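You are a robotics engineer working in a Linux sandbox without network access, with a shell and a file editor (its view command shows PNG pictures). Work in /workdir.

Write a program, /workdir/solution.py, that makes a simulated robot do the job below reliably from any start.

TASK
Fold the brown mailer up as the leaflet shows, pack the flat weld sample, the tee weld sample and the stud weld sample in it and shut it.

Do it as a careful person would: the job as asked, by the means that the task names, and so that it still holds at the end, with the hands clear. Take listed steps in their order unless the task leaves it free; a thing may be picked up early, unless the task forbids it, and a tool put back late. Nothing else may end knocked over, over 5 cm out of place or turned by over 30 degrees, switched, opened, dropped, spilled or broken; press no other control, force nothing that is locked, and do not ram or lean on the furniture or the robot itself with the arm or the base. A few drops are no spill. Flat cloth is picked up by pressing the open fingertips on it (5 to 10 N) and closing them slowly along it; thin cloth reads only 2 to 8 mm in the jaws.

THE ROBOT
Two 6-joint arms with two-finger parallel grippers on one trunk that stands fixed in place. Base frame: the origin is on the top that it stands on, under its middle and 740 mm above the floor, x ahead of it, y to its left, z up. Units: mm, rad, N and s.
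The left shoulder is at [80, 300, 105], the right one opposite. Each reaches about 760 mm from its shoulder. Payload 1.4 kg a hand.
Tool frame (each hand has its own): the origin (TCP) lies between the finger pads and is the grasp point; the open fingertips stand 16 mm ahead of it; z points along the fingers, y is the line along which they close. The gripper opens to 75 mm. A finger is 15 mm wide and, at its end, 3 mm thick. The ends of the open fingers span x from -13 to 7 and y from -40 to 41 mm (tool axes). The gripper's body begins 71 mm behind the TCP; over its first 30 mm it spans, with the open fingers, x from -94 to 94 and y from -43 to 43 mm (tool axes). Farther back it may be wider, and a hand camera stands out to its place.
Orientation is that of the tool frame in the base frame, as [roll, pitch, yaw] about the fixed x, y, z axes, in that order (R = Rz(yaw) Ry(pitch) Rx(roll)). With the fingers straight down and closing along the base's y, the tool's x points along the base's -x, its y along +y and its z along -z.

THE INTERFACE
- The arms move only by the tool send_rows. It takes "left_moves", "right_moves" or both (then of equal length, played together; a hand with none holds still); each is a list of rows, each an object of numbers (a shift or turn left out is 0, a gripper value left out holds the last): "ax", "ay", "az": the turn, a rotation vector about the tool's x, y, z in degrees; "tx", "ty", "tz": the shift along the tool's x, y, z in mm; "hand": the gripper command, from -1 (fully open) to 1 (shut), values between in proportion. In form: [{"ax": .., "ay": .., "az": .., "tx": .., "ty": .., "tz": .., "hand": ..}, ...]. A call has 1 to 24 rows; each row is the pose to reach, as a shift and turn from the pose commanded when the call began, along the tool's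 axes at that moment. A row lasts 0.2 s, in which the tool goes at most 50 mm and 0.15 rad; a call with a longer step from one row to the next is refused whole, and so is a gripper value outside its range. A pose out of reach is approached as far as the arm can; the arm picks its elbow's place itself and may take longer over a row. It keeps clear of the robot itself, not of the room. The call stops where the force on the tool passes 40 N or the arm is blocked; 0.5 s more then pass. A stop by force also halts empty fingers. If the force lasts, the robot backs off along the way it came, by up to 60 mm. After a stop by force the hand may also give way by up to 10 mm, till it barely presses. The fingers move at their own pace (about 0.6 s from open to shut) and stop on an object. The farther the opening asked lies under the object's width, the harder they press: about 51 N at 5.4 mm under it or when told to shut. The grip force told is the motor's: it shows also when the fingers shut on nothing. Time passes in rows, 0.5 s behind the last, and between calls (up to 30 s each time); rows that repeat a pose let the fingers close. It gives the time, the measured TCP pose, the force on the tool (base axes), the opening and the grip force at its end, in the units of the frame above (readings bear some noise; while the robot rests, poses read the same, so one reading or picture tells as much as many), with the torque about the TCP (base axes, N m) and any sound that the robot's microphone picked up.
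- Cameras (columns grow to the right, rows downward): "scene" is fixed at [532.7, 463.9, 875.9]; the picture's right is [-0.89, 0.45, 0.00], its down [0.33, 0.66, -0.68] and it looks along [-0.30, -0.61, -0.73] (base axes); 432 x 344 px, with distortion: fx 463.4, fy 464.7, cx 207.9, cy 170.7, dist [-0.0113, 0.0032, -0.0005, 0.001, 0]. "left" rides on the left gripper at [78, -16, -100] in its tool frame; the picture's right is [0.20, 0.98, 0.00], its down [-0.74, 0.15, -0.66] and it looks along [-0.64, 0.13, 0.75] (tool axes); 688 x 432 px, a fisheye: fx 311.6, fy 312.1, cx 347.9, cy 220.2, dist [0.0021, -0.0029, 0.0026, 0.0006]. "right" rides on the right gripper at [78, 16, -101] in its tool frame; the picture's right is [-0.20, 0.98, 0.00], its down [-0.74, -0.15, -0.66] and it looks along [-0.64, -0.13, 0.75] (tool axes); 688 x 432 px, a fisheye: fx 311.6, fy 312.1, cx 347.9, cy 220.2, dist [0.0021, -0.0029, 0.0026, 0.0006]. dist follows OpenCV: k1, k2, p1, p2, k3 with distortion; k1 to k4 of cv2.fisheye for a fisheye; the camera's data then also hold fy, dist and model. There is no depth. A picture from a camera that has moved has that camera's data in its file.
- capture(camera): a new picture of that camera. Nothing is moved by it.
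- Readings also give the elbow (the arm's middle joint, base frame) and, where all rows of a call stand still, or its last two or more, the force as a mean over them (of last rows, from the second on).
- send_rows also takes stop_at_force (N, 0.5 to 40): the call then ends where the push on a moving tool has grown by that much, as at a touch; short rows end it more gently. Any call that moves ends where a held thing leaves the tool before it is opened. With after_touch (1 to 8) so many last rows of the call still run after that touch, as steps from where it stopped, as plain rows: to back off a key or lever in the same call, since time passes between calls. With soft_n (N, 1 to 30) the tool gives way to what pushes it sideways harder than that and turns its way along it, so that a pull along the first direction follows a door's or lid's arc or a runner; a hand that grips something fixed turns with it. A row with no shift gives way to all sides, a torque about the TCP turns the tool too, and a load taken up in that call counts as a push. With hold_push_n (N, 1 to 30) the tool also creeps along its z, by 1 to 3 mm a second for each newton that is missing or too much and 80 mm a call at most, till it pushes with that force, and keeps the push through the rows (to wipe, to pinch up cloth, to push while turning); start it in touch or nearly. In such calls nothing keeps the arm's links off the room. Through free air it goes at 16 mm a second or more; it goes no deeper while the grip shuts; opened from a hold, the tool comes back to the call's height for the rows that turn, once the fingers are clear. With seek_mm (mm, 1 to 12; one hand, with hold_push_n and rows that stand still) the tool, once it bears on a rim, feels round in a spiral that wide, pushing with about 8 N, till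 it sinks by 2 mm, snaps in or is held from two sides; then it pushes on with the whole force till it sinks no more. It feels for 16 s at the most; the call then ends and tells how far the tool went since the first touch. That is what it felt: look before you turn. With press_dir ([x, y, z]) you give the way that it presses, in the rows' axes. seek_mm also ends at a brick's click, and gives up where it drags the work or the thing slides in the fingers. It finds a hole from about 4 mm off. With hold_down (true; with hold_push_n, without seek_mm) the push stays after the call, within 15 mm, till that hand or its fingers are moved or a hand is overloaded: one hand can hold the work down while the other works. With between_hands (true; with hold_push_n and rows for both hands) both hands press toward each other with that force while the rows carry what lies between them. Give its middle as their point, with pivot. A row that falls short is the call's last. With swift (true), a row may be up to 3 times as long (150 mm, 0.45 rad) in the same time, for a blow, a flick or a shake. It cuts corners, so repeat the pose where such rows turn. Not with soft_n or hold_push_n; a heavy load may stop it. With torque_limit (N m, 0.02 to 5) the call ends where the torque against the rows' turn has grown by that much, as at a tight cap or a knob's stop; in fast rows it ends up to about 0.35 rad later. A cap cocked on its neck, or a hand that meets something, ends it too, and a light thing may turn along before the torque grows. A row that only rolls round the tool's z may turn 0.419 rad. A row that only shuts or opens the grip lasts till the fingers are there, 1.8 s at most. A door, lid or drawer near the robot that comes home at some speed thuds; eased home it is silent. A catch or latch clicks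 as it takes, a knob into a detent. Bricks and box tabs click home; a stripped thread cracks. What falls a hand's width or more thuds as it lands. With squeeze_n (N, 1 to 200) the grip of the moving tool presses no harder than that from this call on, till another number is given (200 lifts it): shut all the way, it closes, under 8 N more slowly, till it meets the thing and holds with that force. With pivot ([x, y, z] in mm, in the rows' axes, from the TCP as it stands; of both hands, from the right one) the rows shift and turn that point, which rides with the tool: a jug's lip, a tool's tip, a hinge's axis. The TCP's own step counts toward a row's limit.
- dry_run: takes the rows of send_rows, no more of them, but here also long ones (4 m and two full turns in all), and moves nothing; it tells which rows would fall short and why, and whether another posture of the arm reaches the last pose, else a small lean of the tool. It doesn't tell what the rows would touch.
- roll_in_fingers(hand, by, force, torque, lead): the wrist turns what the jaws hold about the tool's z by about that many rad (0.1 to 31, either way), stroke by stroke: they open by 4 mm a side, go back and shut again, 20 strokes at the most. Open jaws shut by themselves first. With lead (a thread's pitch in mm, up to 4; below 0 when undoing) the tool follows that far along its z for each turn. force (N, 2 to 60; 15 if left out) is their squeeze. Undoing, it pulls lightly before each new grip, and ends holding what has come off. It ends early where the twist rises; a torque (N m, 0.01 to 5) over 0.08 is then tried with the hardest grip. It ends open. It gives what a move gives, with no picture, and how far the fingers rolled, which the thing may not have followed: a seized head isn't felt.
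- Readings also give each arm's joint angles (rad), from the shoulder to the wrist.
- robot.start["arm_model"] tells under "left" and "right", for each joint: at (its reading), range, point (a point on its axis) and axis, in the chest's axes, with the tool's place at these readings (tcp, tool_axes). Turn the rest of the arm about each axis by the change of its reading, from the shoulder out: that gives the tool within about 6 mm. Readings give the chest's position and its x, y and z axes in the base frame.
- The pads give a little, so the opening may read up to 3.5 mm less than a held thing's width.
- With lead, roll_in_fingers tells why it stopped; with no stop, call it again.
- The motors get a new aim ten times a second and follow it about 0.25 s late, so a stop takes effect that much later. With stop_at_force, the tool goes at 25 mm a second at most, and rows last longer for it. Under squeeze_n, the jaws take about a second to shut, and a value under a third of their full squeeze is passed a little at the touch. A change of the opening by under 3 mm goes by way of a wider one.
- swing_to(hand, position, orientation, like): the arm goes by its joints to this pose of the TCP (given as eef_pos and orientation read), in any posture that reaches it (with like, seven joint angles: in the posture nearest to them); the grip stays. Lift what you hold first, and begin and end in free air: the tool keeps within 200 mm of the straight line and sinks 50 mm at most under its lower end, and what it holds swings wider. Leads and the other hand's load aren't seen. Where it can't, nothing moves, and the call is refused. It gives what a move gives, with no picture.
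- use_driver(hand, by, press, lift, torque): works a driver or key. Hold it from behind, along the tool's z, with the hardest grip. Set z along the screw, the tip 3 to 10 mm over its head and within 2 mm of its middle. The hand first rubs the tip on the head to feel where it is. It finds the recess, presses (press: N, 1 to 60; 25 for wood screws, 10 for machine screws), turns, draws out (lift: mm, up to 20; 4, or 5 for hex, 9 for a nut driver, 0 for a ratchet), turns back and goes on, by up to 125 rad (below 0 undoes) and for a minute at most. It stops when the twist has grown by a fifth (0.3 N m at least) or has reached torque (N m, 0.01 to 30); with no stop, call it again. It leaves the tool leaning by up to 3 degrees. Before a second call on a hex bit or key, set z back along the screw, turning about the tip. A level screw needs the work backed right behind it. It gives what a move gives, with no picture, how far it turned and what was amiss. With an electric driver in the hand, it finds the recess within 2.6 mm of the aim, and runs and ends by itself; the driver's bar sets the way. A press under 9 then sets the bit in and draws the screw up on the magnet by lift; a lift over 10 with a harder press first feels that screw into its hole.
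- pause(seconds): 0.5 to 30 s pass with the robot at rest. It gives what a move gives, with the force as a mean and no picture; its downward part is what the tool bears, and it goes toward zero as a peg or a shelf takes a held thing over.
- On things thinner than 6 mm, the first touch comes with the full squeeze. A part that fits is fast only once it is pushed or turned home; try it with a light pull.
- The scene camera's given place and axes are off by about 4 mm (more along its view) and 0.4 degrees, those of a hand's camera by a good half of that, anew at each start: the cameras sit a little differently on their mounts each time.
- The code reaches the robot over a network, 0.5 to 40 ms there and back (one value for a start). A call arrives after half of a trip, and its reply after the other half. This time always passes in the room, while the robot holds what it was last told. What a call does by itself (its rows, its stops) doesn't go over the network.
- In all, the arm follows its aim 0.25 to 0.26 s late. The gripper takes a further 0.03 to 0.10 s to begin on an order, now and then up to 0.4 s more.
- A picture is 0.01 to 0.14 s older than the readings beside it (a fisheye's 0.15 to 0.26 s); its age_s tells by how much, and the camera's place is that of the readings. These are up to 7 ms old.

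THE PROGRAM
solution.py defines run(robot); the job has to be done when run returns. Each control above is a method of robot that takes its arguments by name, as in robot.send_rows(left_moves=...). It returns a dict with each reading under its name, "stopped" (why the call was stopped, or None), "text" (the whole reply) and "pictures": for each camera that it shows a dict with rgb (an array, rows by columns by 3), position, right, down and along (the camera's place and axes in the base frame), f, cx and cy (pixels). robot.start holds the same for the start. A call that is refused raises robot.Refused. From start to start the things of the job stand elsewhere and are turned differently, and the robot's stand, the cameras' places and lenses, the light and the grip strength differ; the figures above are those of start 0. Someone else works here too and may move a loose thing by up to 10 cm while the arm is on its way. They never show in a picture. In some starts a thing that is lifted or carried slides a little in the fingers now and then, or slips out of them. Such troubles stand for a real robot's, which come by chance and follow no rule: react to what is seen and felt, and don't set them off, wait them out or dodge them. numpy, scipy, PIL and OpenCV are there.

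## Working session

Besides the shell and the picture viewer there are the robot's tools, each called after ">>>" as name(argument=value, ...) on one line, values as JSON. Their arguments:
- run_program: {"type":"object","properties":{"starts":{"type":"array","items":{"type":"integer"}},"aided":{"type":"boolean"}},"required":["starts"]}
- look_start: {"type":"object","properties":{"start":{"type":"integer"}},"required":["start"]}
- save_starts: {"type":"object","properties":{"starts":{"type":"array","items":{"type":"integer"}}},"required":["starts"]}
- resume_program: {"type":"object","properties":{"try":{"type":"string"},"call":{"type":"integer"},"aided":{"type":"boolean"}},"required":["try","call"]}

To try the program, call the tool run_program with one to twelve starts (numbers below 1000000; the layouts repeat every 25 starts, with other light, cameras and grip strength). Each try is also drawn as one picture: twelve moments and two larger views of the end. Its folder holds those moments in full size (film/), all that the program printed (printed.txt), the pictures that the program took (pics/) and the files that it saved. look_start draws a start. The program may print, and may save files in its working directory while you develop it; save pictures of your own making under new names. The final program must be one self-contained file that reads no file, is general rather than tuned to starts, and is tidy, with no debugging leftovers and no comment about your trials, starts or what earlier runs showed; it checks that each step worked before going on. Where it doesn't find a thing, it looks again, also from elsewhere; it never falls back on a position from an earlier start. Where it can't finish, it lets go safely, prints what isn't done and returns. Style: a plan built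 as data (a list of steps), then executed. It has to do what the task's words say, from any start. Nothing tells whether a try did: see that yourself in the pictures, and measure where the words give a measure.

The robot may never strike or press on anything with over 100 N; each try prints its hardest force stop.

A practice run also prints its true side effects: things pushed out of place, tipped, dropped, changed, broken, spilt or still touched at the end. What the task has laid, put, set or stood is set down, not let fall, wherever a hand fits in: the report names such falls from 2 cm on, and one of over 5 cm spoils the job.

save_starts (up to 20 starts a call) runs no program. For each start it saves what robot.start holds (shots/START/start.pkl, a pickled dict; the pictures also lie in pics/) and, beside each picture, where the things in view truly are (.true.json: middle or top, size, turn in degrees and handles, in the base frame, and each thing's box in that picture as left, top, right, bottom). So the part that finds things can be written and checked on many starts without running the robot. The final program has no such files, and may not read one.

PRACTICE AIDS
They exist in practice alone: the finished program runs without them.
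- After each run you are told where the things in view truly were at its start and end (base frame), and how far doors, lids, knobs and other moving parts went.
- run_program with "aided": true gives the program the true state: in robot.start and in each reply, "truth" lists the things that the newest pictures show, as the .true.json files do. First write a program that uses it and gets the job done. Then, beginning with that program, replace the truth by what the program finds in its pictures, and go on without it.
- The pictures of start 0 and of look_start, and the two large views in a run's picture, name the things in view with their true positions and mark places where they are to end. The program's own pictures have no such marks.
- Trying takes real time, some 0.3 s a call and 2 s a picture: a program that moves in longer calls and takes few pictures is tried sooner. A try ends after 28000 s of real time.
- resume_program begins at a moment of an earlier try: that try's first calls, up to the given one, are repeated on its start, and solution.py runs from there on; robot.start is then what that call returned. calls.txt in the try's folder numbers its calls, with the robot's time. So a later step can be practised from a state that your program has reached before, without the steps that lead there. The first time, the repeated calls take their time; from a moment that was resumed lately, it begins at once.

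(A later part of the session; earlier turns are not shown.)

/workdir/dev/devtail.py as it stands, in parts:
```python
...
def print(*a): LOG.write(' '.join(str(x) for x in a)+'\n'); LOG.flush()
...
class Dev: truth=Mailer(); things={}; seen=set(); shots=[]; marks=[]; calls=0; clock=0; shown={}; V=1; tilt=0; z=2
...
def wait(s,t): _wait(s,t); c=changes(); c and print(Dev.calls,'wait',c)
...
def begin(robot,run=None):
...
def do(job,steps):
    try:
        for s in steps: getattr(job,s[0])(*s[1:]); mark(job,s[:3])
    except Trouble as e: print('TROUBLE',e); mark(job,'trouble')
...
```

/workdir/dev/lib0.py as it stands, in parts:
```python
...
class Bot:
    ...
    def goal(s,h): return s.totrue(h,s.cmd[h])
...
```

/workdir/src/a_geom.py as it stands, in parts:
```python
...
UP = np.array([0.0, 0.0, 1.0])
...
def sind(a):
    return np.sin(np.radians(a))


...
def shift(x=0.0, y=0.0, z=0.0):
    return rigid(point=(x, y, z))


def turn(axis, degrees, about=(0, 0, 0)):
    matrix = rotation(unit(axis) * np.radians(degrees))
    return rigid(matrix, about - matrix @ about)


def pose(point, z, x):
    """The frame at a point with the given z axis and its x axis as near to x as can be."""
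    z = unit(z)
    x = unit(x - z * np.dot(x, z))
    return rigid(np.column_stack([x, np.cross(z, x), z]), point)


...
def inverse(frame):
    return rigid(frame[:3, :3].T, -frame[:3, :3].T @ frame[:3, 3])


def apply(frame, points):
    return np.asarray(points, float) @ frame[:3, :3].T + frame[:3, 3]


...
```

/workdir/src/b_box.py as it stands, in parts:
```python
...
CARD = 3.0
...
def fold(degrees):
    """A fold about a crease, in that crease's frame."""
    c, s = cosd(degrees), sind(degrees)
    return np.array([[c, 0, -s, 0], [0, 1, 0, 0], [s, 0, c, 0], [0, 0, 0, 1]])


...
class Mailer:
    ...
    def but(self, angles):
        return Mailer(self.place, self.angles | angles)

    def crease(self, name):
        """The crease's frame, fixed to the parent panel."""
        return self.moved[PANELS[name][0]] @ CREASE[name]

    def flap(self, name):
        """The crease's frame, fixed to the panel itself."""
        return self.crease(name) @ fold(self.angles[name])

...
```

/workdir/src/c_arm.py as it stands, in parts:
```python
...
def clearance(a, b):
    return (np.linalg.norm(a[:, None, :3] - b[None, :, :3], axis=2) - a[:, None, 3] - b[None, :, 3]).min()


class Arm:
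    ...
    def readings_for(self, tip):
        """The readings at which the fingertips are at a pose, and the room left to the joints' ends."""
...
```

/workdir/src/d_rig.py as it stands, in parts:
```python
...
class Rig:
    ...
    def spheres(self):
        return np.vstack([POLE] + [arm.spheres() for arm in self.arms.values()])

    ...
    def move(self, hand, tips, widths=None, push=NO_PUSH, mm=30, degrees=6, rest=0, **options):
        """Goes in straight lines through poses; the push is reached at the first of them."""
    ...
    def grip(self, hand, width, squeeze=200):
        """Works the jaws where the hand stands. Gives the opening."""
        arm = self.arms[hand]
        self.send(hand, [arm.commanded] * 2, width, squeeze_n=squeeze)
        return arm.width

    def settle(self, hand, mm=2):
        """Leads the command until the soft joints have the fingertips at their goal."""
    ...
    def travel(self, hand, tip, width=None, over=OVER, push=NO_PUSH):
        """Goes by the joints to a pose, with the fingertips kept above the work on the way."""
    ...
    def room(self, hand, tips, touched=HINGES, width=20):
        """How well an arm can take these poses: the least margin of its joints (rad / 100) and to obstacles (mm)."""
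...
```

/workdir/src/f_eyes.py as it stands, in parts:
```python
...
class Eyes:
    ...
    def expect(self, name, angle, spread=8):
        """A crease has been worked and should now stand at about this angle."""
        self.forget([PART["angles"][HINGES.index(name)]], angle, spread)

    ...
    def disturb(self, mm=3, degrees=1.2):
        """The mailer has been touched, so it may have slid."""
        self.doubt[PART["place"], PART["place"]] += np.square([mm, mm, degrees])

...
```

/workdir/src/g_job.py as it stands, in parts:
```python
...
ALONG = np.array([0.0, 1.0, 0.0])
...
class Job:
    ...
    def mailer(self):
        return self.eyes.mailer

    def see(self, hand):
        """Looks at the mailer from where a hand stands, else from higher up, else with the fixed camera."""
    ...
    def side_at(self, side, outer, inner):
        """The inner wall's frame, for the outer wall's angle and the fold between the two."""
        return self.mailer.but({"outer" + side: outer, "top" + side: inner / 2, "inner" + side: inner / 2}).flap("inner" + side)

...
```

```bash
cd /workdir; cat src/g_job.py src/h_pack.py
```

```text
# ---------------------------------------------------------------- folding

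ALONG = np.array([0.0, 1.0, 0.0])
# name: (creases, length, how far inside the crease the card is pinned, where along it that may be, the hand's lean)
FLAPS = {"front": (["front"], 61, 11, (25, -25, 50, -50), 0)}
for side, sign in (("+", 1), ("-", -1)):
    FLAPS |= {"back ear" + side: (["back ear" + side], 48, 12, (-5 * sign, -sign), 0),
              "inner" + side: (["top" + side, "inner" + side], 59.3, 2, [32 * sign], -16 * sign)}
SAMPLES = {"flat": (30, 4), "tee": (10, 1), "stud": (13, 1)}


def astride(crease, at, tilt, width, inside):
    """The inner fingertip on the parent panel by a crease, the jaws spanning the flap, tilted over it."""
    return crease @ shift(-inside, at, CARD / 2) @ fold(tilt) @ pose((width / 2, 0, 0), -UP, ALONG)


def clasp(crease, at, angle, radius):
    """The jaws about a flap, pointing at its crease."""
    return crease @ shift(0, at, 0) @ fold(angle) @ pose((radius, 0, 0), (-1, 0, 0), ALONG)


class Job:
    def __init__(self, robot):
        self.rig = Rig(robot)
        self.eyes = Eyes(self.rig)
        self.eyes.state[PART["place"]] = 300, 0, 0

    @property
    def mailer(self):
        return self.eyes.mailer

    def see(self, hand):
        """Looks at the mailer from where a hand stands, else from higher up, else with the fixed camera."""
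        if self.eyes.look(hand):
            return
        self.rig.rise(hand, self.rig.arms[hand].goal[2, 3] + 50)
        self.eyes.disturb(10, 4)
        if not self.eyes.look(hand):
            raise Trouble("the mailer isn't where it was")

    def find_mailer(self):
        eyes = self.eyes
        for hand in HANDS:
            eyes.see_fingers(View(self.rig.robot.start["pictures"][hand]), hand)
        if not eyes.locate(eyes.take("scene"), "scene", 480, 180):
            raise Trouble("the mailer isn't to be seen")

    def survey(self, hand):
        """Looks at the mailer from several sides, which shows how far the arm's readings are off."""
        rig, base = self.rig, self.rig.arms[hand].points[0] * (1, 1, 0)
        for roll, tilt, back in ((0, 8, 70), (80, 12, 60), (0, 35, 200), (-80, 12, 60)):
            aim = apply(self.mailer.frame, (0, 40, 0))
            ahead = unit(aim - base)
            facing = apply(turn(UP, roll), ahead)
            away = aim - back * facing - base
            reaches = sorted(range(220, 500, 40), key=lambda reach: abs(reach - np.linalg.norm(away)))
            tips = (pose(base + unit(away) * reach + 130 * UP, ahead * sind(lean) - UP * cosd(lean), -facing)
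                    for reach in reaches for lean in (tilt, tilt + 12))
            tip = next((tip for tip in tips if rig.room(hand, [tip], width=75) > 12), None)
            if tip is not None:
                rig.make_way(hand, [tip])
                rig.travel(hand, tip, 75, over=120)
                self.eyes.look(hand)

    def drag(self, goal, slack=12):
        """Takes the mailer to a place by its front wall."""
        rig, here = self.rig, self.mailer.place
        way = np.r_[np.subtract(goal, here)[:2], wrap(goal[2] - here[2])]
        if np.hypot(*way[:2]) < slack and abs(way[2]) < slack / 3:
            return False
        if abs(way[2]) > 115:
            return self.drag(here + way / 2) and self.drag(goal, slack)
        places = [planar(*(here + way * part)) for part in np.linspace(0, 1, 7)]
        holds = {at: clasp(CREASE["front"], at, 90, 38) for at in (25, -25, 48, -48)}
        hand, at, flip = rig.choose({at: [place @ hold for place in places] for at, hold in holds.items()})
        tall = apply(inverse(self.mailer.frame), [point for point in outline(self.mailer) if point[2] > 40])[::4]
        swept = np.vstack([np.c_[apply(place, tall), np.zeros(len(tall))] for place in places])
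        rig.make_way(hand, [place @ holds[at] @ flip for place in places], swept)
        rig.travel(hand, shift(z=50) @ places[0] @ holds[at] @ flip, 60)
        self.see(hand)
        radius = self.grab(hand, self.mailer.crease("front") @ shift(y=at), flip, self.mailer.angles["front"], 61)
        if not 1 < rig.arms[hand].width < 4.5:
            raise Trouble("the %s hand has missed the front wall" % hand)
        hold = clasp(CREASE["front"], at, 90, radius) @ flip
        before = rig.arms[hand].tip()
        rig.move(hand, [shift(z=2) @ place @ hold for place in places[1:]] + [places[-1] @ hold], mm=22, degrees=5,
                 rest=1)
        self.eyes.carried(rig.arms[hand].tip() @ inverse(before))
        self.eyes.tell_arms()
        rig.grip(hand, 50)
        rig.rise(hand, 90)
        return True

    def raise_flap(self, name, wanted, place=None, hands=HANDS):
        """Prises a flat flap up with one hand and creases it, so that it stands by itself."""
        rig, (names, length, inside, spots, lean) = self.rig, FLAPS[name]
        ends, hand = (151, 143, 132, 120) if wanted > 32 else (90,), None

        def bent():
            return sum(self.mailer.angles[n] for n in names)

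        for attempt in range(8):
            if bent() > wanted:
                return
            if place and self.drag(place, 22) or not hand:
                crease = self.mailer.crease(name)
                ways = {(at, end): [tip @ turn(ALONG, lean) for tip in (
                    astride(crease, at, -3, 75, inside), astride(crease, at, 46, 55, inside),
                    clasp(crease, at, 90, length - 20), clasp(crease, at, end, length - 20))]
                    for end in ends if end > wanted + 55 for at in spots}
                hand, (at, end), flip = rig.choose(ways, hands, names)
                rig.make_way(hand, [tip @ flip for tip in ways[at, end]])
                flip = turn(ALONG, lean) @ flip
                rig.travel(hand, shift(z=70) @ astride(crease, at, 0, 75, 10) @ flip, 75)
                self.see(hand)
            crease = self.mailer.but(dict.fromkeys(names, 0)).crease(name) @ shift(y=at)
            if bent() < 32:
                guess = self.prise(hand, crease, flip, bent(), length, inside)
                self.eyes.loosen(names[:-1], 3)
            else:
                guess = self.overfold(hand, crease, flip, bent(), length, end)
            self.eyes.expect(name, guess, 8 if guess < 60 else 14)
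            if name == "front" and guess > 70:
                for ear in ("front ear+", "front ear-"):
                    self.eyes.expect(ear, -12, 5)
            self.eyes.disturb(5, 1.5)
            rig.move(hand, [shift(z=45 + 0.5 * guess) @ astride(crease, 0, 0, 75, 5) @ flip], 75)
            self.see(hand)
        raise Trouble("the %s doesn't stay up" % name)

    def prise(self, hand, crease, flip, angle, length, inside):
        """One finger pins the card by the crease and the other lifts the flap's edge. Gives the likely set."""
        rig, arm, down = self.rig, self.rig.arms[hand], -19 * UP
        reach = length * cosd(angle)
        inside = min(inside, 69.5 - reach)
        opening = min(75, reach + inside + 7)

        def at(tilt, width):
            return astride(crease, 0, tilt, width, inside) @ flip

        rig.move(hand, [shift(z=10 + length * sind(angle)) @ at(-3, opening)], opening, rest=1)
        rig.settle(hand)
        rig.move(hand, [shift(z=3) @ at(-3, opening)], mm=8)
        rig.move(hand, [at(-3, opening)], push=down, mm=4, rest=1)
        shut = reach - 18
        rig.grip(hand, shut, 14 if angle < 12 else 10)
        for tilt in (20, 33, 46) if angle < 12 else (25, 46):
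            rig.move(hand, [at(tilt, arm.width)], push=down, degrees=3)
            if arm.width < shut + 4:
                break
        else:
            rig.wait(6)
        rig.move(hand, [arm.goal], push=0.4 * down)
        widths = np.linspace(arm.width, 75, int((75 - arm.width) / 4) + 2)[1:]
        rig.move(hand, [at(tilt, width) for width in widths], widths, push=0.4 * down, rest=1, squeeze_n=200)
        rig.move(hand, [shift(z=15) @ at(tilt, 75)])
        return 0.6 * (angle + tilt) - 3

    def grab(self, hand, crease, flip, angle, length):
        """Closes the rising jaws on a slanting flap's end, which stands it up. Gives the radius of the grip."""
        rig, arm, angle = self.rig, self.rig.arms[hand], min(angle, 88)

        def at(slant, overlap):
            tip = length * sind(slant) - overlap
            middle = (tip * cosd(slant) / sind(slant) + length * cosd(slant)) / 2
            return crease @ pose((middle, 0, tip), -UP, ALONG) @ flip

        height = max(4, length * sind(angle) - 22)
        slants = np.linspace(angle, 90, 60)
        spans = 2.5 + (length * sind(slants) - height) * cosd(slants) / sind(slants)
        overlap = length * sind(angle) - height
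        rig.move(hand, [shift(z=overlap + 8) @ at(angle, overlap), at(angle, overlap)],
                 np.clip(spans[0] + 24, 42, 75), rest=1)
        width = rig.grip(hand, max(0, spans[0] - 9), 9)
        slant = slants[np.abs(spans - width).argmin()]
        overlap = min(26, length * sind(slant) - height)
        widths = np.linspace(max(width, 3), 3, int(width / 3.5) + 2)[1:]
        tips = [at(np.degrees(np.arctan2(overlap, width - 3)), overlap) for width in widths]
        rig.move(hand, tips, np.maximum(widths - 5, 0), mm=8, squeeze_n=16)
        for _ in range(3):
            if not 3.4 < rig.grip(hand, 0) < 12:
                break
            rig.move(hand, [shift(z=3) @ arm.goal], rest=1)
            overlap -= 3
        return length - overlap

    def overfold(self, hand, crease, flip, angle, length, end):
        """Folds a flap far over between the jaws and holds it till its crease has set. Gives the likely set."""
        rig = self.rig
        radius = self.grab(hand, crease, flip, angle, length)
        caught = 1.2 < rig.arms[hand].width < 3.9
        if caught:
            arc = [clasp(crease, 0, a, radius) @ flip for a in np.linspace(90, end, 5)]
            rig.move(hand, arc[1:], degrees=5.1)
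            rig.wait(14)
            rig.move(hand, arc[-2::-1], degrees=7.7)
        rig.grip(hand, 50)
        rig.rise(hand, length + 15)
        return 0.58 * end if caught else angle + 5

    def pin(self, hand, side):
        """Holds the mailer down with a hand's closed fingertips on a flat side."""
        rig, out, width = self.rig, np.array([int(side + "1"), 0.0, 0.0]), 0
        spot = pose(128 * out + (0, 20, CARD + 2), -UP * cosd(28) - out * sind(28), out)
        rig.rise(other(hand), OVER)
        rig.make_way(hand, [self.mailer.frame @ spot])
        rig.travel(hand, shift(z=90) @ self.mailer.frame @ spot, width)
        self.see(hand)
        rig.move(hand, [shift(z=14) @ self.mailer.frame @ spot], rest=1)
        rig.settle(hand)
        rig.move(hand, [shift(z=3) @ self.mailer.frame @ spot], mm=8)
        rig.move(hand, [self.mailer.frame @ spot], push=-22 * UP, mm=4, rest=1)

    def unpin(self, hand):
        rig = self.rig
        if rig.arms[hand].goal[2, 3] > 20:
            rig.move(hand, [rig.arms[hand].goal])
            rig.grip(hand, 30)
            rig.move(hand, [rig.arms[hand].goal @ shift(z=-55)])
        rig.rise(hand, OVER)
        self.eyes.disturb()

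    def take_hold(self, hand, hold, width, name):
        """Comes in along the fingers and grips a panel, at a pose that is worked out anew after a look."""
        rig = self.rig
        rig.make_way(hand, [hold()])
        rig.travel(hand, hold() @ shift(z=-60), width)
        self.see(hand)
        rig.move(hand, [hold() @ shift(z=-32)], rest=1)
        rig.settle(hand)
        rig.move(hand, [hold()], mm=16, rest=1)
        if not 1 < rig.grip(hand, 0) < 6:
            raise Trouble("the %s hand has missed the %s" % (hand, name))

    def ear_hold(self, wall, side, lean, facing, angles):
        """The jaws about an ear, leaning away from its wall."""
        mailer = self.mailer.but(angles)
        ear, up = mailer.flap(wall + " ear" + side), mailer.flap(wall)[:3, 0]
        out = ear[:3, 0]
        point = ear[:3, 3] + (27 * out if wall == "back" else 31 * out + 9 * up)
        return pose(point, -up * cosd(lean) - out * sind(lean), facing * out)

    def fold_ear(self, hand, side):
        """Grips a front ear from above and turns it in far enough to stay square to its wall."""
        rig, name = self.rig, "front ear" + side

        def hold(angle=None):
            return self.ear_hold("front", side, 22, 1, {name: max(0, self.mailer.angles[name]) if angle is None else angle})

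        self.take_hold(hand, hold, 50, name)
        rig.move(hand, [hold(angle) for angle in np.linspace(max(0, self.mailer.angles[name]), 153, 10)[1:]], degrees=7.7)
        rig.wait(14)
        rig.move(hand, [hold(angle) for angle in np.linspace(153, 92, 5)[1:]], degrees=7.7, rest=1)
        rig.grip(hand, 24)
        self.eyes.expect(name, 88)
        self.eyes.loosen(["front"], 2)
        self.eyes.disturb(2, 1)
        rig.rise(hand, 110)
        self.see(hand)

    def hold_back(self, hand, side):
        """Stands the back wall up by an ear and holds the mailer down with it."""
        rig, name = self.rig, "back ear" + side

        def hold(*angles):
            return self.ear_hold("back", side, 45, 1, dict(zip(("back", name), angles)))

        rig.make_way(hand, [hold(angle, 88) for angle in (0, 45, 90)])
        self.take_hold(hand, hold, 40, name)
        rig.move(hand, [hold(angle, 88) for angle in np.linspace(self.mailer.angles["back"], 90, 8)[1:]], push=-6 * UP,
                 degrees=5)
        rig.move(hand, [hold(90, 76)], push=-16 * UP, rest=1)
        self.eyes.expect("back", 89, 3)
        self.eyes.expect(name, 77, 3)
        self.eyes.disturb(4, 3)
        self.eyes.tell_arms()

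    def hold_front(self, hand, side):
        """Holds the mailer down by its front wall, the hand leaning over a finished side."""
        rig, out = self.rig, np.array([int(side + "1"), 0.0, 0.0])

        def hold():
            return self.mailer.frame @ pose(36 * out + (0, -51.6, 42), -UP * cosd(46) - out * sind(46), out)

        self.take_hold(hand, hold, 36, "front")
        rig.move(hand, [hold()], push=-14 * UP, rest=1)
        self.eyes.disturb(2, 1)

    def side_at(self, side, outer, inner):
        """The inner wall's frame, for the outer wall's angle and the fold between the two."""
        return self.mailer.but({"outer" + side: outer, "top" + side: inner / 2, "inner" + side: inner / 2}).flap("inner" + side)

    def hoist(self, hand, side):
        """Grips a side's raised edge and stands the outer wall against the ears."""
        rig, name, at = self.rig, "inner" + side, -10 * int(side + "1")
        flip = turn(UP, 180 * (side == "+")) @ turn(ALONG, -28)
        names, length = FLAPS[name][:2]
        rig.travel(hand, shift(z=80) @ astride(self.mailer.crease("top" + side), at, 0, 75, 0) @ flip, 75)
        self.see(hand)
        angle = sum(self.mailer.angles[n] for n in names)
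        crease = self.mailer.but(dict.fromkeys(names, 0)).crease(name) @ shift(y=at)
        grip = clasp(np.eye(4), at, 0, self.grab(hand, crease, flip, angle, length)) @ flip
        if 1.2 < rig.arms[hand].width < 3.9:
            inward = -crease[:3, 0]
            rig.move(hand, [self.side_at(side, a, 90 - 0.92 * a) @ grip for a in (15, 30, 50, 70, 86)],
                     push=2 * inward, mm=12)
            rig.wait(6)
            rig.move(hand, [self.side_at(side, a, 90 - 0.92 * a) @ grip for a in (70, 55)], mm=15)
            self.eyes.expect("outer" + side, 48)
        for n in names:
            self.eyes.expect(n, 20, 7)
        self.eyes.disturb(2, 2)
        rig.grip(hand, 50)
        rig.move(hand, [rig.arms[hand].goal @ shift(z=-50)])
        self.see(hand)

    def roll_in(self, hand, side):
        """Closes the jaws over the top of a side, which rolls its inner wall down till the tab takes."""
        rig = self.rig
        floor = self.mailer.crease("outer" + side)

        def over(outer, inner, tilt, width):
            finger = apply(self.side_at(side, outer, inner), (34, -6 * int(side + "1"), -CARD / 2))
            frame = floor @ fold(-tilt)
            return pose(finger + frame[:3, 0] * width / 2, -frame[:3, 2], -self.mailer.frame[:3, 1]) @ turn(ALONG, -26)

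        now = self.mailer.angles
        outer, inner = now["outer" + side], now["top" + side] + now["inner" + side]
        first = shift(*(25 * floor[:3, 0])) @ over(outer, inner, 45, 52)
        rig.travel(hand, first, 52, over=first[2, 3] + 30)
        ways = [(outer, inner, 45, 52), (65, 50, 45, 52), (78, 70, 45, 52), (89, 90, 45, 54)]
        rig.move(hand, [over(*way) for way in ways], mm=10, rest=1)
        ways = [(90, inner, (180 - inner) / 2, 10 + 66 * sind((180 - inner) / 2)) for inner in np.arange(98, 181, 6.8)]
        for part in (ways[:4], ways[4:8], ways[8:]):
            rig.move(hand, [over(*way) for way in part], [way[3] - 3 for way in part], rest=1)
        rig.grip(hand, 0)
        rig.wait(3)
        rig.grip(hand, 30)
        for name in ("outer", "top", "inner"):
            self.eyes.expect(name + side, 90, 3)
        self.eyes.disturb()
        rig.move(hand, [rig.arms[hand].goal @ shift(z=-70)])
        self.see(hand)

    def carry(self, hand, name, goal):
        """Sets a sample down at a place."""
        rig, (across, weight) = self.rig, SAMPLES[name]
        hold = pose((0, 0, 5), -UP, np.array([1.0, 0, 0]))
        hold = hold @ rig.choose({0: [self.eyes.samples[name] @ hold, goal @ hold]}, [hand])[2]
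        rig.make_way(hand, [self.eyes.samples[name] @ hold, goal @ hold])
        rig.travel(hand, shift(z=70) @ self.eyes.samples[name] @ hold, across + 30, over=100)
        self.eyes.look(hand)
        grasp = self.eyes.samples[name] @ hold
        rig.move(hand, [shift(z=28) @ grasp], rest=1)
        rig.move(hand, [grasp], mm=12, rest=1)
        rig.settle(hand, 2)
        width = rig.grip(hand, 0)
        rig.move(hand, [shift(z=20) @ grasp], push=weight * UP, mm=10)
        rig.travel(hand, shift(z=20) @ goal @ hold, over=80, push=weight * UP)
        self.eyes.look(hand)
        rig.move(hand, [goal @ hold], mm=6, rest=2)
        rig.grip(hand, across + 20)
        rig.rise(hand, 70)
        self.eyes.look(hand)
```

```bash
cd /workdir; cat dev/devtail.py dev/mk2 dev/s dev/fake2 dev/expR.py; cat /tmp/e1.py
```

```text
# ================= DEV =================
import pickle, os
np.set_printoptions(suppress=True, precision=1, linewidth=200)
LOG=open('log.txt','w')
def print(*a): LOG.write(' '.join(str(x) for x in a)+'\n'); LOG.flush()
NAMES={'front wall':'front','back wall':'back','lid':'lid','tuck flap':'tuck'}
for _s,_n in(('+','right'),('-','left')): NAMES.update({f'{_n} lid wing':'wing'+_s,f'{_n} back ear':'back ear'+_s,f'{_n} front ear':'front ear'+_s,f'{_n} outer wall':'outer'+_s,f'{_n} wall top':'top'+_s,f'{_n} inner wall':'inner'+_s})
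CAL={3:dict(right=[0.37,-0.35,1.4,-0.36,0.23,0.03],left=[-1.03,1.58,-1.44,4.2,3.87,0.97])}
class Dev: truth=Mailer(); things={}; seen=set(); shots=[]; marks=[]; calls=0; clock=0; shown={}; V=1; tilt=0; z=2
def note_truth(r):
    if 'truth' not in r: return
    Dev.seen=set()
    place,angles=Dev.truth.place,Dev.truth.angles
    for t in r['truth']:
        n=t['name'].replace('brown mailer ',''); Dev.things[n]=t
        if n in NAMES: angles[NAMES[n]]=t['now']; Dev.seen.add(NAMES[n])
        if n=='brown mailer': place=np.array([*t['centre'][:2],t['yaw']],float); Dev.tilt=t['tilt']; Dev.z=t['centre'][2]; Dev.seen.add('floor')
    Dev.truth=Mailer(place,angles)
def changes():
    out=[]; p=Dev.truth.place; o=Dev.shown.get('p')
    if o is None or np.hypot(*(p-o)[:2])>1.5 or abs(p[2]-o[2])>1.5: Dev.shown['p']=p.copy(); out.append('M%d,%d,%d'%tuple(p))
    if Dev.tilt>1 or Dev.z>3: out.append(f't{Dev.tilt}z{Dev.z:.0f}')
    for n,a in Dev.truth.angles.items():
        if abs(a-Dev.shown.get(n,0))>1.9: Dev.shown[n]=a; out.append(f"{n.replace('front ear','fe').replace('back ear','be')}={a:.0f}")
    return ' '.join(out)
def I(v): return ','.join('%d'%round(x) for x in v)
_take=Rig.take
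def take(s,r):
    Dev.reply=r; Dev.calls+=1; Dev.clock=r['clock']; note_truth(r); n=len(s.sounds); _take(s,r)
    odd=[(k,v) for k,v in r.items() if not k.startswith(('left_','right_','chest','clock','text','stopped','truth','pictures','stops so')) and 'allow a turn' not in k]
    if odd: print('  ',odd)
    return r
Rig.take=take
_send=Rig.send
def send(s,hand,frames,width=None,**o):
    a=s.arms[hand]; g=a.goal; stop=_send(s,hand,frames,width,**o); M=inverse(Dev.truth.frame); c=changes()
    gap=clearance(s.arms['left'].spheres(),s.arms['right'].spheres())
    if Dev.V>1 or c or stop or gap<10: print(Dev.calls,hand[0],I(apply(M,g[:3,3])),'e',I(M[:3,:3]@(a.tip()[:3,3]-g[:3,3])),'F',I(M[:3,:3]@a.force),'w%.1f'%a.width,c,'GAP%d'%gap if gap<10 else '',('STOP '+stop[:90]) if stop else '')
    return stop
Rig.send=send
_wait=Rig.wait
def wait(s,t): _wait(s,t); c=changes(); c and print(Dev.calls,'wait',c)
Rig.wait=wait
def mark(job,label):
    rig=job.rig; label and print('==',Dev.calls,label,'t=%.0f'%Dev.clock)
    Dev.marks.append(dict(calls=Dev.calls,clock=Dev.clock,label=label,arms={h:dict(a.__dict__) for h,a in rig.arms.items()},push=dict(rig.push),eyes={k:v for k,v in job.eyes.__dict__.items() if k!='rig'},job={k:v for k,v in job.__dict__.items() if k not in('rig','eyes')},truth=(Dev.truth.place.copy(),dict(Dev.truth.angles)),things=dict(Dev.things)))
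    Dev.marks[-1]=pickle.loads(pickle.dumps(Dev.marks[-1])); pickle.dump(Dev.marks,open('marks.pkl','wb'))
def begin(robot,run=None):
    import glob
    if run: robot.start.setdefault('arm_model',pickle.load(open('/workdir/shots/%d/start.pkl'%(int(run.split('start')[1])%25),'rb'))['arm_model'])
    note_truth(robot.start); job=Dev.job=Job(robot)
    if run:
        m=[m for m in pickle.load(open(f'/workdir/runs/{run}/marks.pkl','rb')) if m['clock']<robot.start['clock']+.3][-1]
        for h,a in job.rig.arms.items(): a.__dict__.update(m['arms'][h])
        job.rig.push=m['push']; job.eyes.__dict__.update(m['eyes']); job.__dict__.update(m['job']); Dev.calls=m['calls']; Dev.truth=Mailer(*m['truth']); Dev.things=m['things']; note_truth(robot.start); Dev.clock=m['clock']; changes()
    return job
def do(job,steps):
    try:
        for s in steps: getattr(job,s[0])(*s[1:]); mark(job,s[:3])
    except Trouble as e: print('TROUBLE',e); mark(job,'trouble')
def _samples(s):
    out={}
    for n in('flat','tee','stud'):
        t=Dev.things.get(n+' weld sample')
        if t: out[n]=shift(z=max(0,t['foot_top_z'][0]))@planar(*t['centre'][:2],t['yaw']+(90 if n=='tee' else 0))
    return out
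if not hasattr(Eyes,'find_sample'): Eyes.samples=property(_samples)
def etake(s,cam):
    rig=s.rig; rig.wait(0.5); s.age(cam); r=rig.robot.capture(camera=cam); Dev.calls+=1; note_truth(r); v=View(r['pictures'][cam],rig.spheres())
    Dev.shots.append(dict(call=Dev.calls,cam=cam,pic={k:v for k,v in r['pictures'][cam].items() if k!='rgb'},q={h:a.joints.copy() for h,a in rig.arms.items()},w={h:a.width for h,a in rig.arms.items()},truth=(Dev.truth.place.copy(),dict(Dev.truth.angles)),seen=set(Dev.seen),things=dict(Dev.things),prior=(s.state.copy(),s.doubt.copy())))
    pickle.dump(Dev.shots,open('shots.pkl','wb')); return v
Eyes.take=etake
_look=Eyes.look
def look(s,cam,*a,**k):
    ok=_look(s,cam,*a,**k); m=s.mailer; T=Dev.truth; Dev.shots[-1]['post']=(s.state.copy(),ok)
    bad=' '.join('%s:%.0f/%.0f'%(n,m.angles[n],T.angles[n]) for n in HINGES if n in Dev.seen and abs(m.angles[n]-T.angles[n])>2.5)
    d=m.place-T.place; d[2]=wrap(d[2])
    print(Dev.calls,'look',cam[0],'' if ok else 'FAILED','%d/%d'%tuple(np.sum(list(s.support.values()) or [(0,0)],0)),'d',I(d),bad,changes()); mark(Dev.job,None); return ok
Eyes.look=look

def which(robot): 
    S=[pickle.load(open('/workdir/shots/%d/start.pkl'%n,'rb')) for n in range(25)]
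    return min(range(25),key=lambda n:sum(np.abs(np.subtract(S[n][k],robot.start[k])).sum() for k in('left_eef_pos','right_eef_pos')))

def replay(job,step,n=1):
    """the first n calls of a step were already made in the resumed try"""
    rig=job.rig; real=rig.robot; left=[n]
    class Stub:
        def send_rows(s,**k):
            if not left[0]: raise StopIteration
            left[0]-=1; return real.start
    rig.robot=Stub()
    try: getattr(job,step[0])(*step[1:])
    except StopIteration: pass
    rig.robot=real
    for a in rig.arms.values(): a.goal=a.tip(a.solve(a.commanded,a.joints)[0]); print('# sync',np.round(apart(a.commanded,a.tcp),1))
#!/bin/bash
# mk2 [cheat] < experiment : solution.py = src + dev tail + experiment
cd /workdir; cat src/[a-y]_*.py dev/devtail.py $([ -n "$1" ] && echo dev/cheat.py) - > solution.py; python3 -m py_compile solution.py
#!/bin/bash
# s [pattern-from] : summary of the newest runs, and the tail of each log
n=$(ls /workdir/runs | tail -1 | cut -c1-3)
for d in /workdir/runs/${n}_*; do echo "--- $(basename $d)"; if [ -n "$1" ]; then tail -$1 $d/log.txt | sed 's/  */ /g' | cut -c1-150; else grep -E "^==|TROUB|STOP|FAILED|GAP" $d/log.txt | sed 's/  */ /g'| cut -c1-120; fi; tail -6 $d/printed.txt; done
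#!/usr/bin/env python3
# fake2 start [run call]: offline pass of solution.py with a perfect robot and blind eyes; prints margins per step
import sys,os,pickle,json,glob,numpy as np
os.makedirs('/tmp/fake',exist_ok=True); os.chdir('/tmp/fake')
G={'__name__':'x'}; exec(compile(open('/workdir/solution.py').read(),'solution.py','exec'),G); globals().update({k:v for k,v in G.items() if k not in('print','__name__')})
n=int(sys.argv[1]); st=pickle.load(open(f'/workdir/shots/{n%25}/start.pkl','rb')); T={}
for f in glob.glob(f'/workdir/shots/{n%25}/pics/*.true.json'):
    t=json.load(open(f)); T.update({x['name']:x for x in (t if isinstance(t,list) else t['things'])})
st['truth']=list(T.values())
class R:
    Refused=Exception
    def __init__(s):
        s.start=st; s.a={h:Arm(st,h) for h in HANDS}; s.clock=0; s.pics=0; s.reset()
        if len(sys.argv)>2:
            m=[m for m in pickle.load(open(glob.glob(f'/workdir/runs/{sys.argv[2]}*/marks.pkl')[0],'rb')) if m['calls']==int(sys.argv[3])][-1]
            for h in HANDS: s.a[h].__dict__.update(m['arms'][h])
            s.clock=m['clock']; s.start=dict(st,**s.reply()); s.start.pop('truth')
    def reset(s): s.w=dict(gap=999,pole=999,table=999,short=0)
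    def reply(s):
        r=dict(clock=s.clock,stopped=None,text='')
        for h,a in s.a.items():
            q=np.zeros(7); q[JOINTS]=a.joints; t=a.chain(a.joints)[0]
            r.update({h+'_eef_pos':t[:3,3],h+'_orientation':Rotation.from_matrix(t[:3,:3]).as_euler('xyz'),h+'_joint angles':q,h+'_width':a.width,h+'_contact_force':np.zeros(3),h+'_wrist_torque':np.zeros(3),h+'_finger_force':0})
        return r
    def send_rows(s,left_moves=None,right_moves=None,**o):
        M={h:m for h,m in(('left',left_moves),('right',right_moves)) if m}; c0={h:s.a[h].commanded for h in M}
        for i in range(len(list(M.values())[0])):
            for h in M:
                a=s.a[h]; m=M[h][i]; t=c0[h]@rigid(rotation(np.radians([m['ax'],m['ay'],m['az']])),[m['tx'],m['ty'],m['tz']]); d=apart(a.commanded,t); assert d[0]<=50 and d[1]<8.59,d
                a.commanded=t; q=a.solve(t,a.joints)[0]; a.joints=np.clip(q,a.range[:,0],a.range[:,1]); s.w['short']=max(s.w['short'],np.degrees(abs(q-a.joints).max()))
                if 'hand' in m: a.width=max(MINW[0],37.5*(1-m['hand']))+(9 if 14==o.get('squeeze_n') else 0)
                a.offsets=JOB[0].rig.arms[h].offsets; S=a.spheres(); s.w['pole']=min(s.w['pole'],clearance(S,POLE)); Z=S[:-2][S[:-2,3]>7]; s.w['table']=min(s.w['table'],(Z[:,2]-Z[:,3]).min())
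            s.w['gap']=min(s.w['gap'],clearance(s.a['left'].spheres(),s.a['right'].spheres())); s.clock+=.2
        s.clock+=.5; return s.reply()
    def pause(s,seconds): s.clock+=seconds; return s.reply()
    def capture(s,camera): s.pics+=1; return dict(pictures=st['pictures'])
MINW=[2.5]
def withw(name,w):
    f=getattr(Job,name,None)
    def g(*a):
        MINW[0]=w; r=f(*a); MINW[0]=2.5; return r
    if f: setattr(Job,name,g)
withw('clamp',9)
JOB=[]; _init=Job.__init__
def init(s,r): _init(s,r); JOB.append(s)
Job.__init__=init; r=R()
def look(s,cam,*a,**k): r.pics+=1; Dev.truth=s.mailer; return True
def locate(s,*a): s.state[:3]=Dev.truth.place; return True
Eyes.look=look; Eyes.locate=locate; Eyes.fit=lambda *a:True
_prise=Job.prise
Job.prise=lambda *a:_prise(*a)*0+(20 if a[4]<4 else 36)
if len(sys.argv)==2: Eyes.see_fingers=lambda *a:None
def mark(job,label): print(Dev.calls,label,'t=%.0f pics=%d'%(r.clock,r.pics),{k:round(v) for k,v in r.w.items()}); r.reset()
G['mark']=mark; G['print']=lambda *a:print(*a) if str(a[0]).startswith(('TROU','#')) else None
G['FAKE']=1; G['run'](r)
def ang(tag,side):
    a=Dev.truth.angles; print('#',tag,'outer %.0f top %.1f inner %.1f'%(a['outer'+side],a['top'+side],a['inner'+side]))
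def R(self,hand,side,inside,sq,dn):
    rig=self.rig; arm=rig.arms[hand]; sg=int(side+'1'); at=30*sg; name='inner'+side
    flip=turn(ALONG,0)
    def cr(): return self.mailer.but({'top'+side:0}).crease('top'+side)@shift(y=at)
    ways={0:[astride(cr(),0,t,w,inside) for t,w in((0,70),(35,5))]}
    flip=shift(z=-2.2)@turn(ALONG,-24*sg)@(np.eye(4) if sg>0 else HALF_TURN)
    print('# room',rig.room(hand,[t@flip for t in ways[0]]))
    rig.make_way(hand,[t@flip for t in ways[0]])
    rig.travel(hand,shift(z=80)@ways[0][0]@flip,75); self.see(hand)
    crease=cr(); angle=self.mailer.angles[name]+self.mailer.angles['top'+side]
    def pos(tilt,w,ins=inside): return astride(crease,0,tilt,w,ins)@flip
    opening=min(75,inside+6.9+59.3*cosd(angle)+9); down=-dn*UP
    rig.move(hand,[shift(z=10)@pos(-2,opening)],opening,rest=1); rig.settle(hand)
    rig.move(hand,[shift(z=3)@pos(-2,opening)],mm=8)
    rig.move(hand,[pos(2,opening)],push=down,mm=4,rest=1); ang('pinned',side)
    ws=np.linspace(opening,inside+8,11)[1:]
    rig.move(hand,[pos(4,w) for w in ws],ws-4,push=down,rest=2,squeeze_n=14); ang('closed',side)
    rig.grip(hand,0,sq); ang('squeezed',side)
    for tilt in (12,20,28,36):
        rig.move(hand,[pos(tilt,arm.width,max(1.5,min(inside,arm.width-8)))],push=down,degrees=3,rest=1); ang(tilt,side)
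    rig.grip(hand,0); ang('full',side)
    rig.move(hand,[pos(40,arm.width,1.5)],push=down,degrees=3,rest=1); ang(40,side)
    rig.wait(14); ang('held',side)
    rig.move(hand,[pos(15,arm.width,1.5)],push=down/2,degrees=5,rest=1); rig.grip(hand,30); ang('open',side)
    rig.move(hand,[arm.goal@shift(z=-85)]); ang('away',side)
    self.eyes.expect('top'+side,Dev.truth.angles['top'+side],3); self.eyes.expect(name,Dev.truth.angles[name],3); self.eyes.disturb(5,2); self.see(hand)
Job.R=R
def run(robot):
    job=begin(robot,'036_start15'); Dev.V=2; replay(job,('drag',(275,-15,103),15))
    do(job,[('R','left','+',6,25,20),('R','right','-',9,35,25)])
def ang(tag,side):
    a=Dev.truth.angles; print('#',tag,'outer %.0f top %.1f inner %.1f'%(a['outer'+side],a['top'+side],a['inner'+side]))
def roll2(self,hand,side,w=12.5):
    rig=self.rig; floor=self.mailer.crease('outer'+side); out=floor[:3,0]; sg=int(side+'1')
    def fork(outer,height,tilt):
        Q=apply(floor@fold(outer),(height,-6*sg,-CARD/2)); frame=floor@fold(-tilt)
        return pose(Q-frame[:3,0]*w/2+2.4*frame[:3,2],-frame[:3,2],-self.mailer.frame[:3,1])@turn(ALONG,-26)
    o=self.mailer.angles['outer'+side]
    first=shift(*(30*out))@fork(o,62,45)
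    rig.travel(hand,first,w,over=135); rig.settle(hand)
    rig.move(hand,[fork(a,62,45) for a in (o,62,72,82,90)],mm=10,rest=1); ang('up',side); rig.settle(hand); ang('settled',side)
    for v,tilt,fd in((60,45,3),(57,35,7),(55,25,9),(53,15,9),(50,8,9),(45,3,7),(38,0,5),(30,0,5)):
        tip=fork(90,v,tilt); rig.move(hand,[tip],push=-1.5*out-fd*UP,degrees=4,rest=1); ang((v,tilt),side)
    rig.grip(hand,0,10); ang('shut',side); rig.wait(2); ang('wait',side)
    rig.move(hand,[shift(z=-5)@tip],push=-15*UP,rest=2); ang('down',side)
    rig.grip(hand,0,25); ang('shut',side)
    rig.move(hand,[tip]); rig.grip(hand,30); ang('open',side)
    rig.move(hand,[rig.arms[hand].goal@shift(z=-70)]); ang('away',side)
    for n in('outer','top','inner'): self.eyes.expect(n+side,Dev.truth.angles[n+side],3)
    self.eyes.disturb(); self.see(hand)
Job.roll2=roll2
def run(robot):
    job=begin(robot,'042_start15'); Dev.V=2
    do(job,[('roll2','left','-')])
```

```bash
cd /workdir
cat > /tmp/e1.py <<'E'
def ang(tag,side):
    a=Dev.truth.angles; print('#',tag,'outer %.0f top %.1f inner %.1f'%(a['outer'+side],a['top'+side],a['inner'+side]))
def press(self,hand,side):
    rig=self.rig; floor=self.mailer.crease('outer'+side); out=floor[:3,0]; sg=int(side+'1')
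    def on(outer,top,inner,tilt,flip,r=6.5):
        wall=self.mailer.but({'outer'+side:outer,'top'+side:top,'inner'+side:inner}).flap('inner'+side)
        frame=floor@fold(-tilt)@turn((1,0,0),14*sg)
        return pose(apply(wall,(r,-8*sg,-CARD/2))+5.5*frame[:3,0],-frame[:3,2],flip*frame[:3,0])
    a=self.mailer.angles; o,t,i=(a[n+side] for n in('outer','top','inner')); t,i=Dev.truth.angles['top'+side],Dev.truth.angles['inner'+side]
    rooms={f:rig.room(hand,[on(o,t,i,38,f),on(90,t,i,38,f),on(90,95,0,0,f)],width=0) for f in(1,-1)}; print('# rooms',rooms)
    f=max(rooms,key=rooms.get)
    first=shift(*(22*out))@on(o,t,i,38,f)
    rig.travel(hand,first,0,over=135); rig.settle(hand)
    rig.move(hand,[on(b,t,i,38,f) for b in (o,62,72,82,90)],mm=10,rest=1); ang('up',side); rig.settle(hand); ang('settled',side)
    for top,tilt,fd,fi in((t,30,6,2),(t+5,24,12,5),(25,20,16,7),(45,16,16,7),(65,10,14,5),(85,4,14,3),(100,-4,12,2)):
        tip=on(90,top,90-tilt-top,tilt,f); rig.move(hand,[tip],push=-fi*out-fd*UP,degrees=4,rest=1); ang((top,tilt),side)
    rig.wait(12); ang('held',side)
    rig.move(hand,[shift(z=10)@tip]); ang('off',side)
    rig.move(hand,[shift(*(30*out+60*UP))@tip]); ang('away',side)
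    for n in('outer','top','inner'): self.eyes.expect(n+side,Dev.truth.angles[n+side],3)
    self.eyes.disturb(); self.see(hand)
Job.press=press
def pinch(self,hand,side):
    rig=self.rig; floor=self.mailer.crease('outer'+side); out=floor[:3,0]
    def over(outer, inner, tilt, width):
        finger = apply(self.side_at(side, outer, inner), (34, -6 * int(side + "1"), -CARD / 2))
        frame = floor @ fold(-tilt)
        return pose(finger + frame[:3, 0] * width / 2, -frame[:3, 2], -self.mailer.frame[:3, 1]) @ turn(ALONG, -26)
    now=self.mailer.angles
    outer,inner=now['outer'+side],now['top'+side]+now['inner'+side]
    first=shift(*(12*out+15*UP))@over(outer,inner,45,56)
    rig.travel(hand,first,56,over=135)
    rig.move(hand,[over(*w) for w in [(outer,inner,45,56),(70,inner,45,56),(89,max(90,inner),45,56)]],mm=10,rest=1); ang('up',side)
    ways=[(90,inner,(180-inner)/2,10+66*sind((180-inner)/2)) for inner in np.arange(98,181,6.8)]
    for part in (ways[:4],ways[4:7],ways[7:10],ways[10:]):
        rig.move(hand,[over(*w) for w in part],[w[3]-2 for w in part],rest=1,squeeze_n=10); ang(part[-1][1],side)
    rig.grip(hand,0,10); ang('shut',side); rig.wait(2); ang('wait',side)
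    rig.move(hand,[shift(z=-5)@rig.arms[hand].goal],push=-10*UP,rest=2); ang('down',side)
    rig.grip(hand,0); ang('hard',side)
    rig.move(hand,[rig.arms[hand].goal]); rig.grip(hand,30); ang('open',side)
    rig.move(hand,[rig.arms[hand].goal@shift(z=-70)]); ang('away',side)
    for n in('outer','top','inner'): self.eyes.expect(n+side,Dev.truth.angles[n+side],3)
    self.eyes.disturb(); self.see(hand)
Job.pinch=pinch
def run(robot):
    job=begin(robot,'038_start15'); Dev.V=2
    do(job,[('press','left','-'),('pinch','left','-')])
E
dev/mk2 < /tmp/e1.py; dev/fake2 15 038_start15 396; grep -n "^39[0-9]\|== 39" runs/038_start15/log.txt | cut -c1-150
```

```text
# rooms {1: np.float64(30.324836479017797), -1: np.float64(53.990479788432616)}
# up outer 49 top 1.4 inner 35.0
# settled outer 49 top 1.4 inner 35.0
# (1.4, 30) outer 49 top 1.4 inner 35.0
# (6.4, 24) outer 49 top 1.4 inner 35.0
# (25, 20) outer 49 top 1.4 inner 35.0
# (45, 16) outer 49 top 1.4 inner 35.0
# (65, 10) outer 49 top 1.4 inner 35.0
# (85, 4) outer 49 top 1.4 inner 35.0
# (100, -4) outer 49 top 1.4 inner 35.0
# held outer 49 top 1.4 inner 35.0
# off outer 49 top 1.4 inner 35.0
# away outer 49 top 1.4 inner 35.0
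409 ('press', 'left', '-') t=741 pics=1 {'gap': 12, 'pole': 192, 'table': 53, 'short': 0}
# up outer 49 top 1.4 inner 35.0
# 118.39999999999999 outer 49 top 1.4 inner 35.0
# 138.79999999999998 outer 49 top 1.4 inner 35.0
# 159.2 outer 49 top 1.4 inner 35.0
# 179.59999999999997 outer 49 top 1.4 inner 35.0
# shut outer 49 top 1.4 inner 35.0
# wait outer 49 top 1.4 inner 35.0
# down outer 49 top 1.4 inner 35.0
# hard outer 49 top 1.4 inner 35.0
# open outer 49 top 1.4 inner 35.0
# away outer 49 top 1.4 inner 35.0
424 ('pinch', 'left', '-') t=762 pics=2 {'gap': 36, 'pole': 179, 'table': 44, 'short': 0}
44:390 l -87,-16,106 e 3,4,2 F -3,-5,-1 w2.0 outer-=89 top-=-3 inner-=12  
45:392 l -124,-10,95 e -2,0,0 F 0,4,4 w2.0 M262,-13,-128 outer-=52 top-=2 inner-=42  
46:393 l -123,-11,95 e 0,-1,-2 F 0,-1,-2 w50.5 outer-=49 inner-=35  
47:394 l -120,-34,139 e 0,6,0 F -1,0,-3 w50.5   
48:396 look l  321/391 d -2,1,0 top+:-2/1 inner+:41/38 top-:17/1 inner-:19/35 
49:== 396 ('hoist', 'left', '-') t=712
50:397 l -179,-7,99 e -1,-4,-3 F -4,5,0 w52.5   
51:398 l -179,-7,69 e 1,-2,1 F 1,0,3 w52.5   
52:399 l -70,-6,51 e -1,0,0 F -4,1,1 w52.1 outer-=90 top-=11 inner-=86  
```

```bash
cd /workdir; sed -i 's/f=max(rooms,key=rooms.get)/f=1/' /tmp/e1.py; dev/mk2 < /tmp/e1.py; dev/fake2 15 038_start15 396 | grep -v "^# [0-9(a-z]* *[0-9]*)* outer"
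```

```text
# rooms {1: np.float64(30.324836479017797), -1: np.float64(53.990479788432616)}
# (1.4, 30) outer 49 top 1.4 inner 35.0
# (6.4, 24) outer 49 top 1.4 inner 35.0
# (25, 20) outer 49 top 1.4 inner 35.0
# (45, 16) outer 49 top 1.4 inner 35.0
# (65, 10) outer 49 top 1.4 inner 35.0
# (85, 4) outer 49 top 1.4 inner 35.0
# (100, -4) outer 49 top 1.4 inner 35.0
409 ('press', 'left', '-') t=740 pics=1 {'gap': 0, 'pole': 155, 'table': 77, 'short': 0}
# 118.39999999999999 outer 49 top 1.4 inner 35.0
# 138.79999999999998 outer 49 top 1.4 inner 35.0
# 159.2 outer 49 top 1.4 inner 35.0
# 179.59999999999997 outer 49 top 1.4 inner 35.0
424 ('pinch', 'left', '-') t=762 pics=2 {'gap': 20, 'pole': 179, 'table': 44, 'short': 0}
```

```bash
cd /workdir; cat > /tmp/t.py <<'E'
def run(robot):
    job=begin(robot,'038_start15'); self=job; hand='left'; side='-'
    rig=self.rig; floor=self.mailer.crease('outer'+side); out=floor[:3,0]; sg=int(side+'1')
    def on(outer,top,inner,tilt,roll,lean,r=6.5):
        wall=self.mailer.but({'outer'+side:outer,'top'+side:top,'inner'+side:inner}).flap('inner'+side)
        frame=floor@fold(-tilt)@turn((1,0,0),lean*sg)
        return pose(apply(wall,(r,-8*sg,-CARD/2))+5.5*frame[:3,0],-frame[:3,2],frame[:3,0])@turn(UP,roll)
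    M=inverse(self.mailer.frame); oth=rig.arms['right'].spheres()
    print('# holder',np.round(np.c_[apply(M,oth[:9,:3]),oth[:9,3]]).tolist())
    for roll in(180,150,210,0,30,-30):
      for lean in(5,14,24):
        t=on(90,95,0,-3,roll,lean); q=rig.arms[hand].readings_for(t)[0]
        print('#',roll,lean,np.round(M[:3,:3]@t[:3,2],2),'room %.0f'%rig.room(hand,[on(50,2,35,38,roll,lean),t],touched=['outer-'],width=0),'gap %.0f'%clearance(rig.arms[hand].spheres(q,0),oth))
E
dev/mk2 < /tmp/t.py; dev/fake2 15 038_start15 396
```

```text
# holder [[96.0, 8.0, 173.0, 15.0], [107.0, -68.0, 124.0, 8.0], [106.0, -84.0, 103.0, 8.0], [104.0, -98.0, 84.0, 8.0], [103.0, -112.0, 64.0, 16.0], [102.0, -24.0, 155.0, 31.0], [107.0, -44.0, 176.0, 31.0], [111.0, -65.0, 200.0, 31.0], [103.0, -29.0, 103.0, 18.0]]
# 180 5 [-0.1  0.1 -1. ] room 46 gap 32
# 180 14 [-0.1  0.2 -1. ] room 54 gap 24
# 180 24 [-0.1  0.4 -0.9] room 54 gap 7
# 150 5 [-0.1  0.1 -1. ] room -0 gap 49
# 150 14 [-0.1  0.2 -1. ] room -0 gap 50
# 150 24 [-0.1  0.4 -0.9] room 1 gap 45
# 210 5 [-0.1  0.1 -1. ] room 43 gap 6
# 210 14 [-0.1  0.2 -1. ] room 53 gap -5
# 210 24 [-0.1  0.4 -0.9] room 54 gap -7
# 0 5 [-0.1  0.1 -1. ] room 21 gap 13
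# 0 14 [-0.1  0.2 -1. ] room 31 gap 11
# 0 24 [-0.1  0.4 -0.9] room 45 gap -2
# 30 5 [-0.1  0.1 -1. ] room -99 gap 1
# 30 14 [-0.1  0.2 -1. ] room -25 gap -4
# 30 24 [-0.1  0.4 -0.9] room -10 gap 2
# -30 5 [-0.1  0.1 -1. ] room 42 gap 22
# -30 14 [-0.1  0.2 -1. ] room 54 gap 28
# -30 24 [-0.1  0.4 -0.9] room 54 gap 17
```

```bash
cd /workdir; sed -i 's/    f=1$/    f=-1/; s/turn((1,0,0),14\*sg)/turn((1,0,0),5*sg)/' /tmp/e1.py; dev/mk2 < /tmp/e1.py; dev/fake2 15 038_start15 396 | grep -v "outer"
```

```text
# rooms {1: np.float64(20.04049190144956), -1: np.float64(45.708051132839195)}
409 ('press', 'left', '-') t=741 pics=1 {'gap': 29, 'pole': 211, 'table': 59, 'short': 0}
424 ('pinch', 'left', '-') t=762 pics=2 {'gap': 36, 'pole': 179, 'table': 44, 'short': 0}
```

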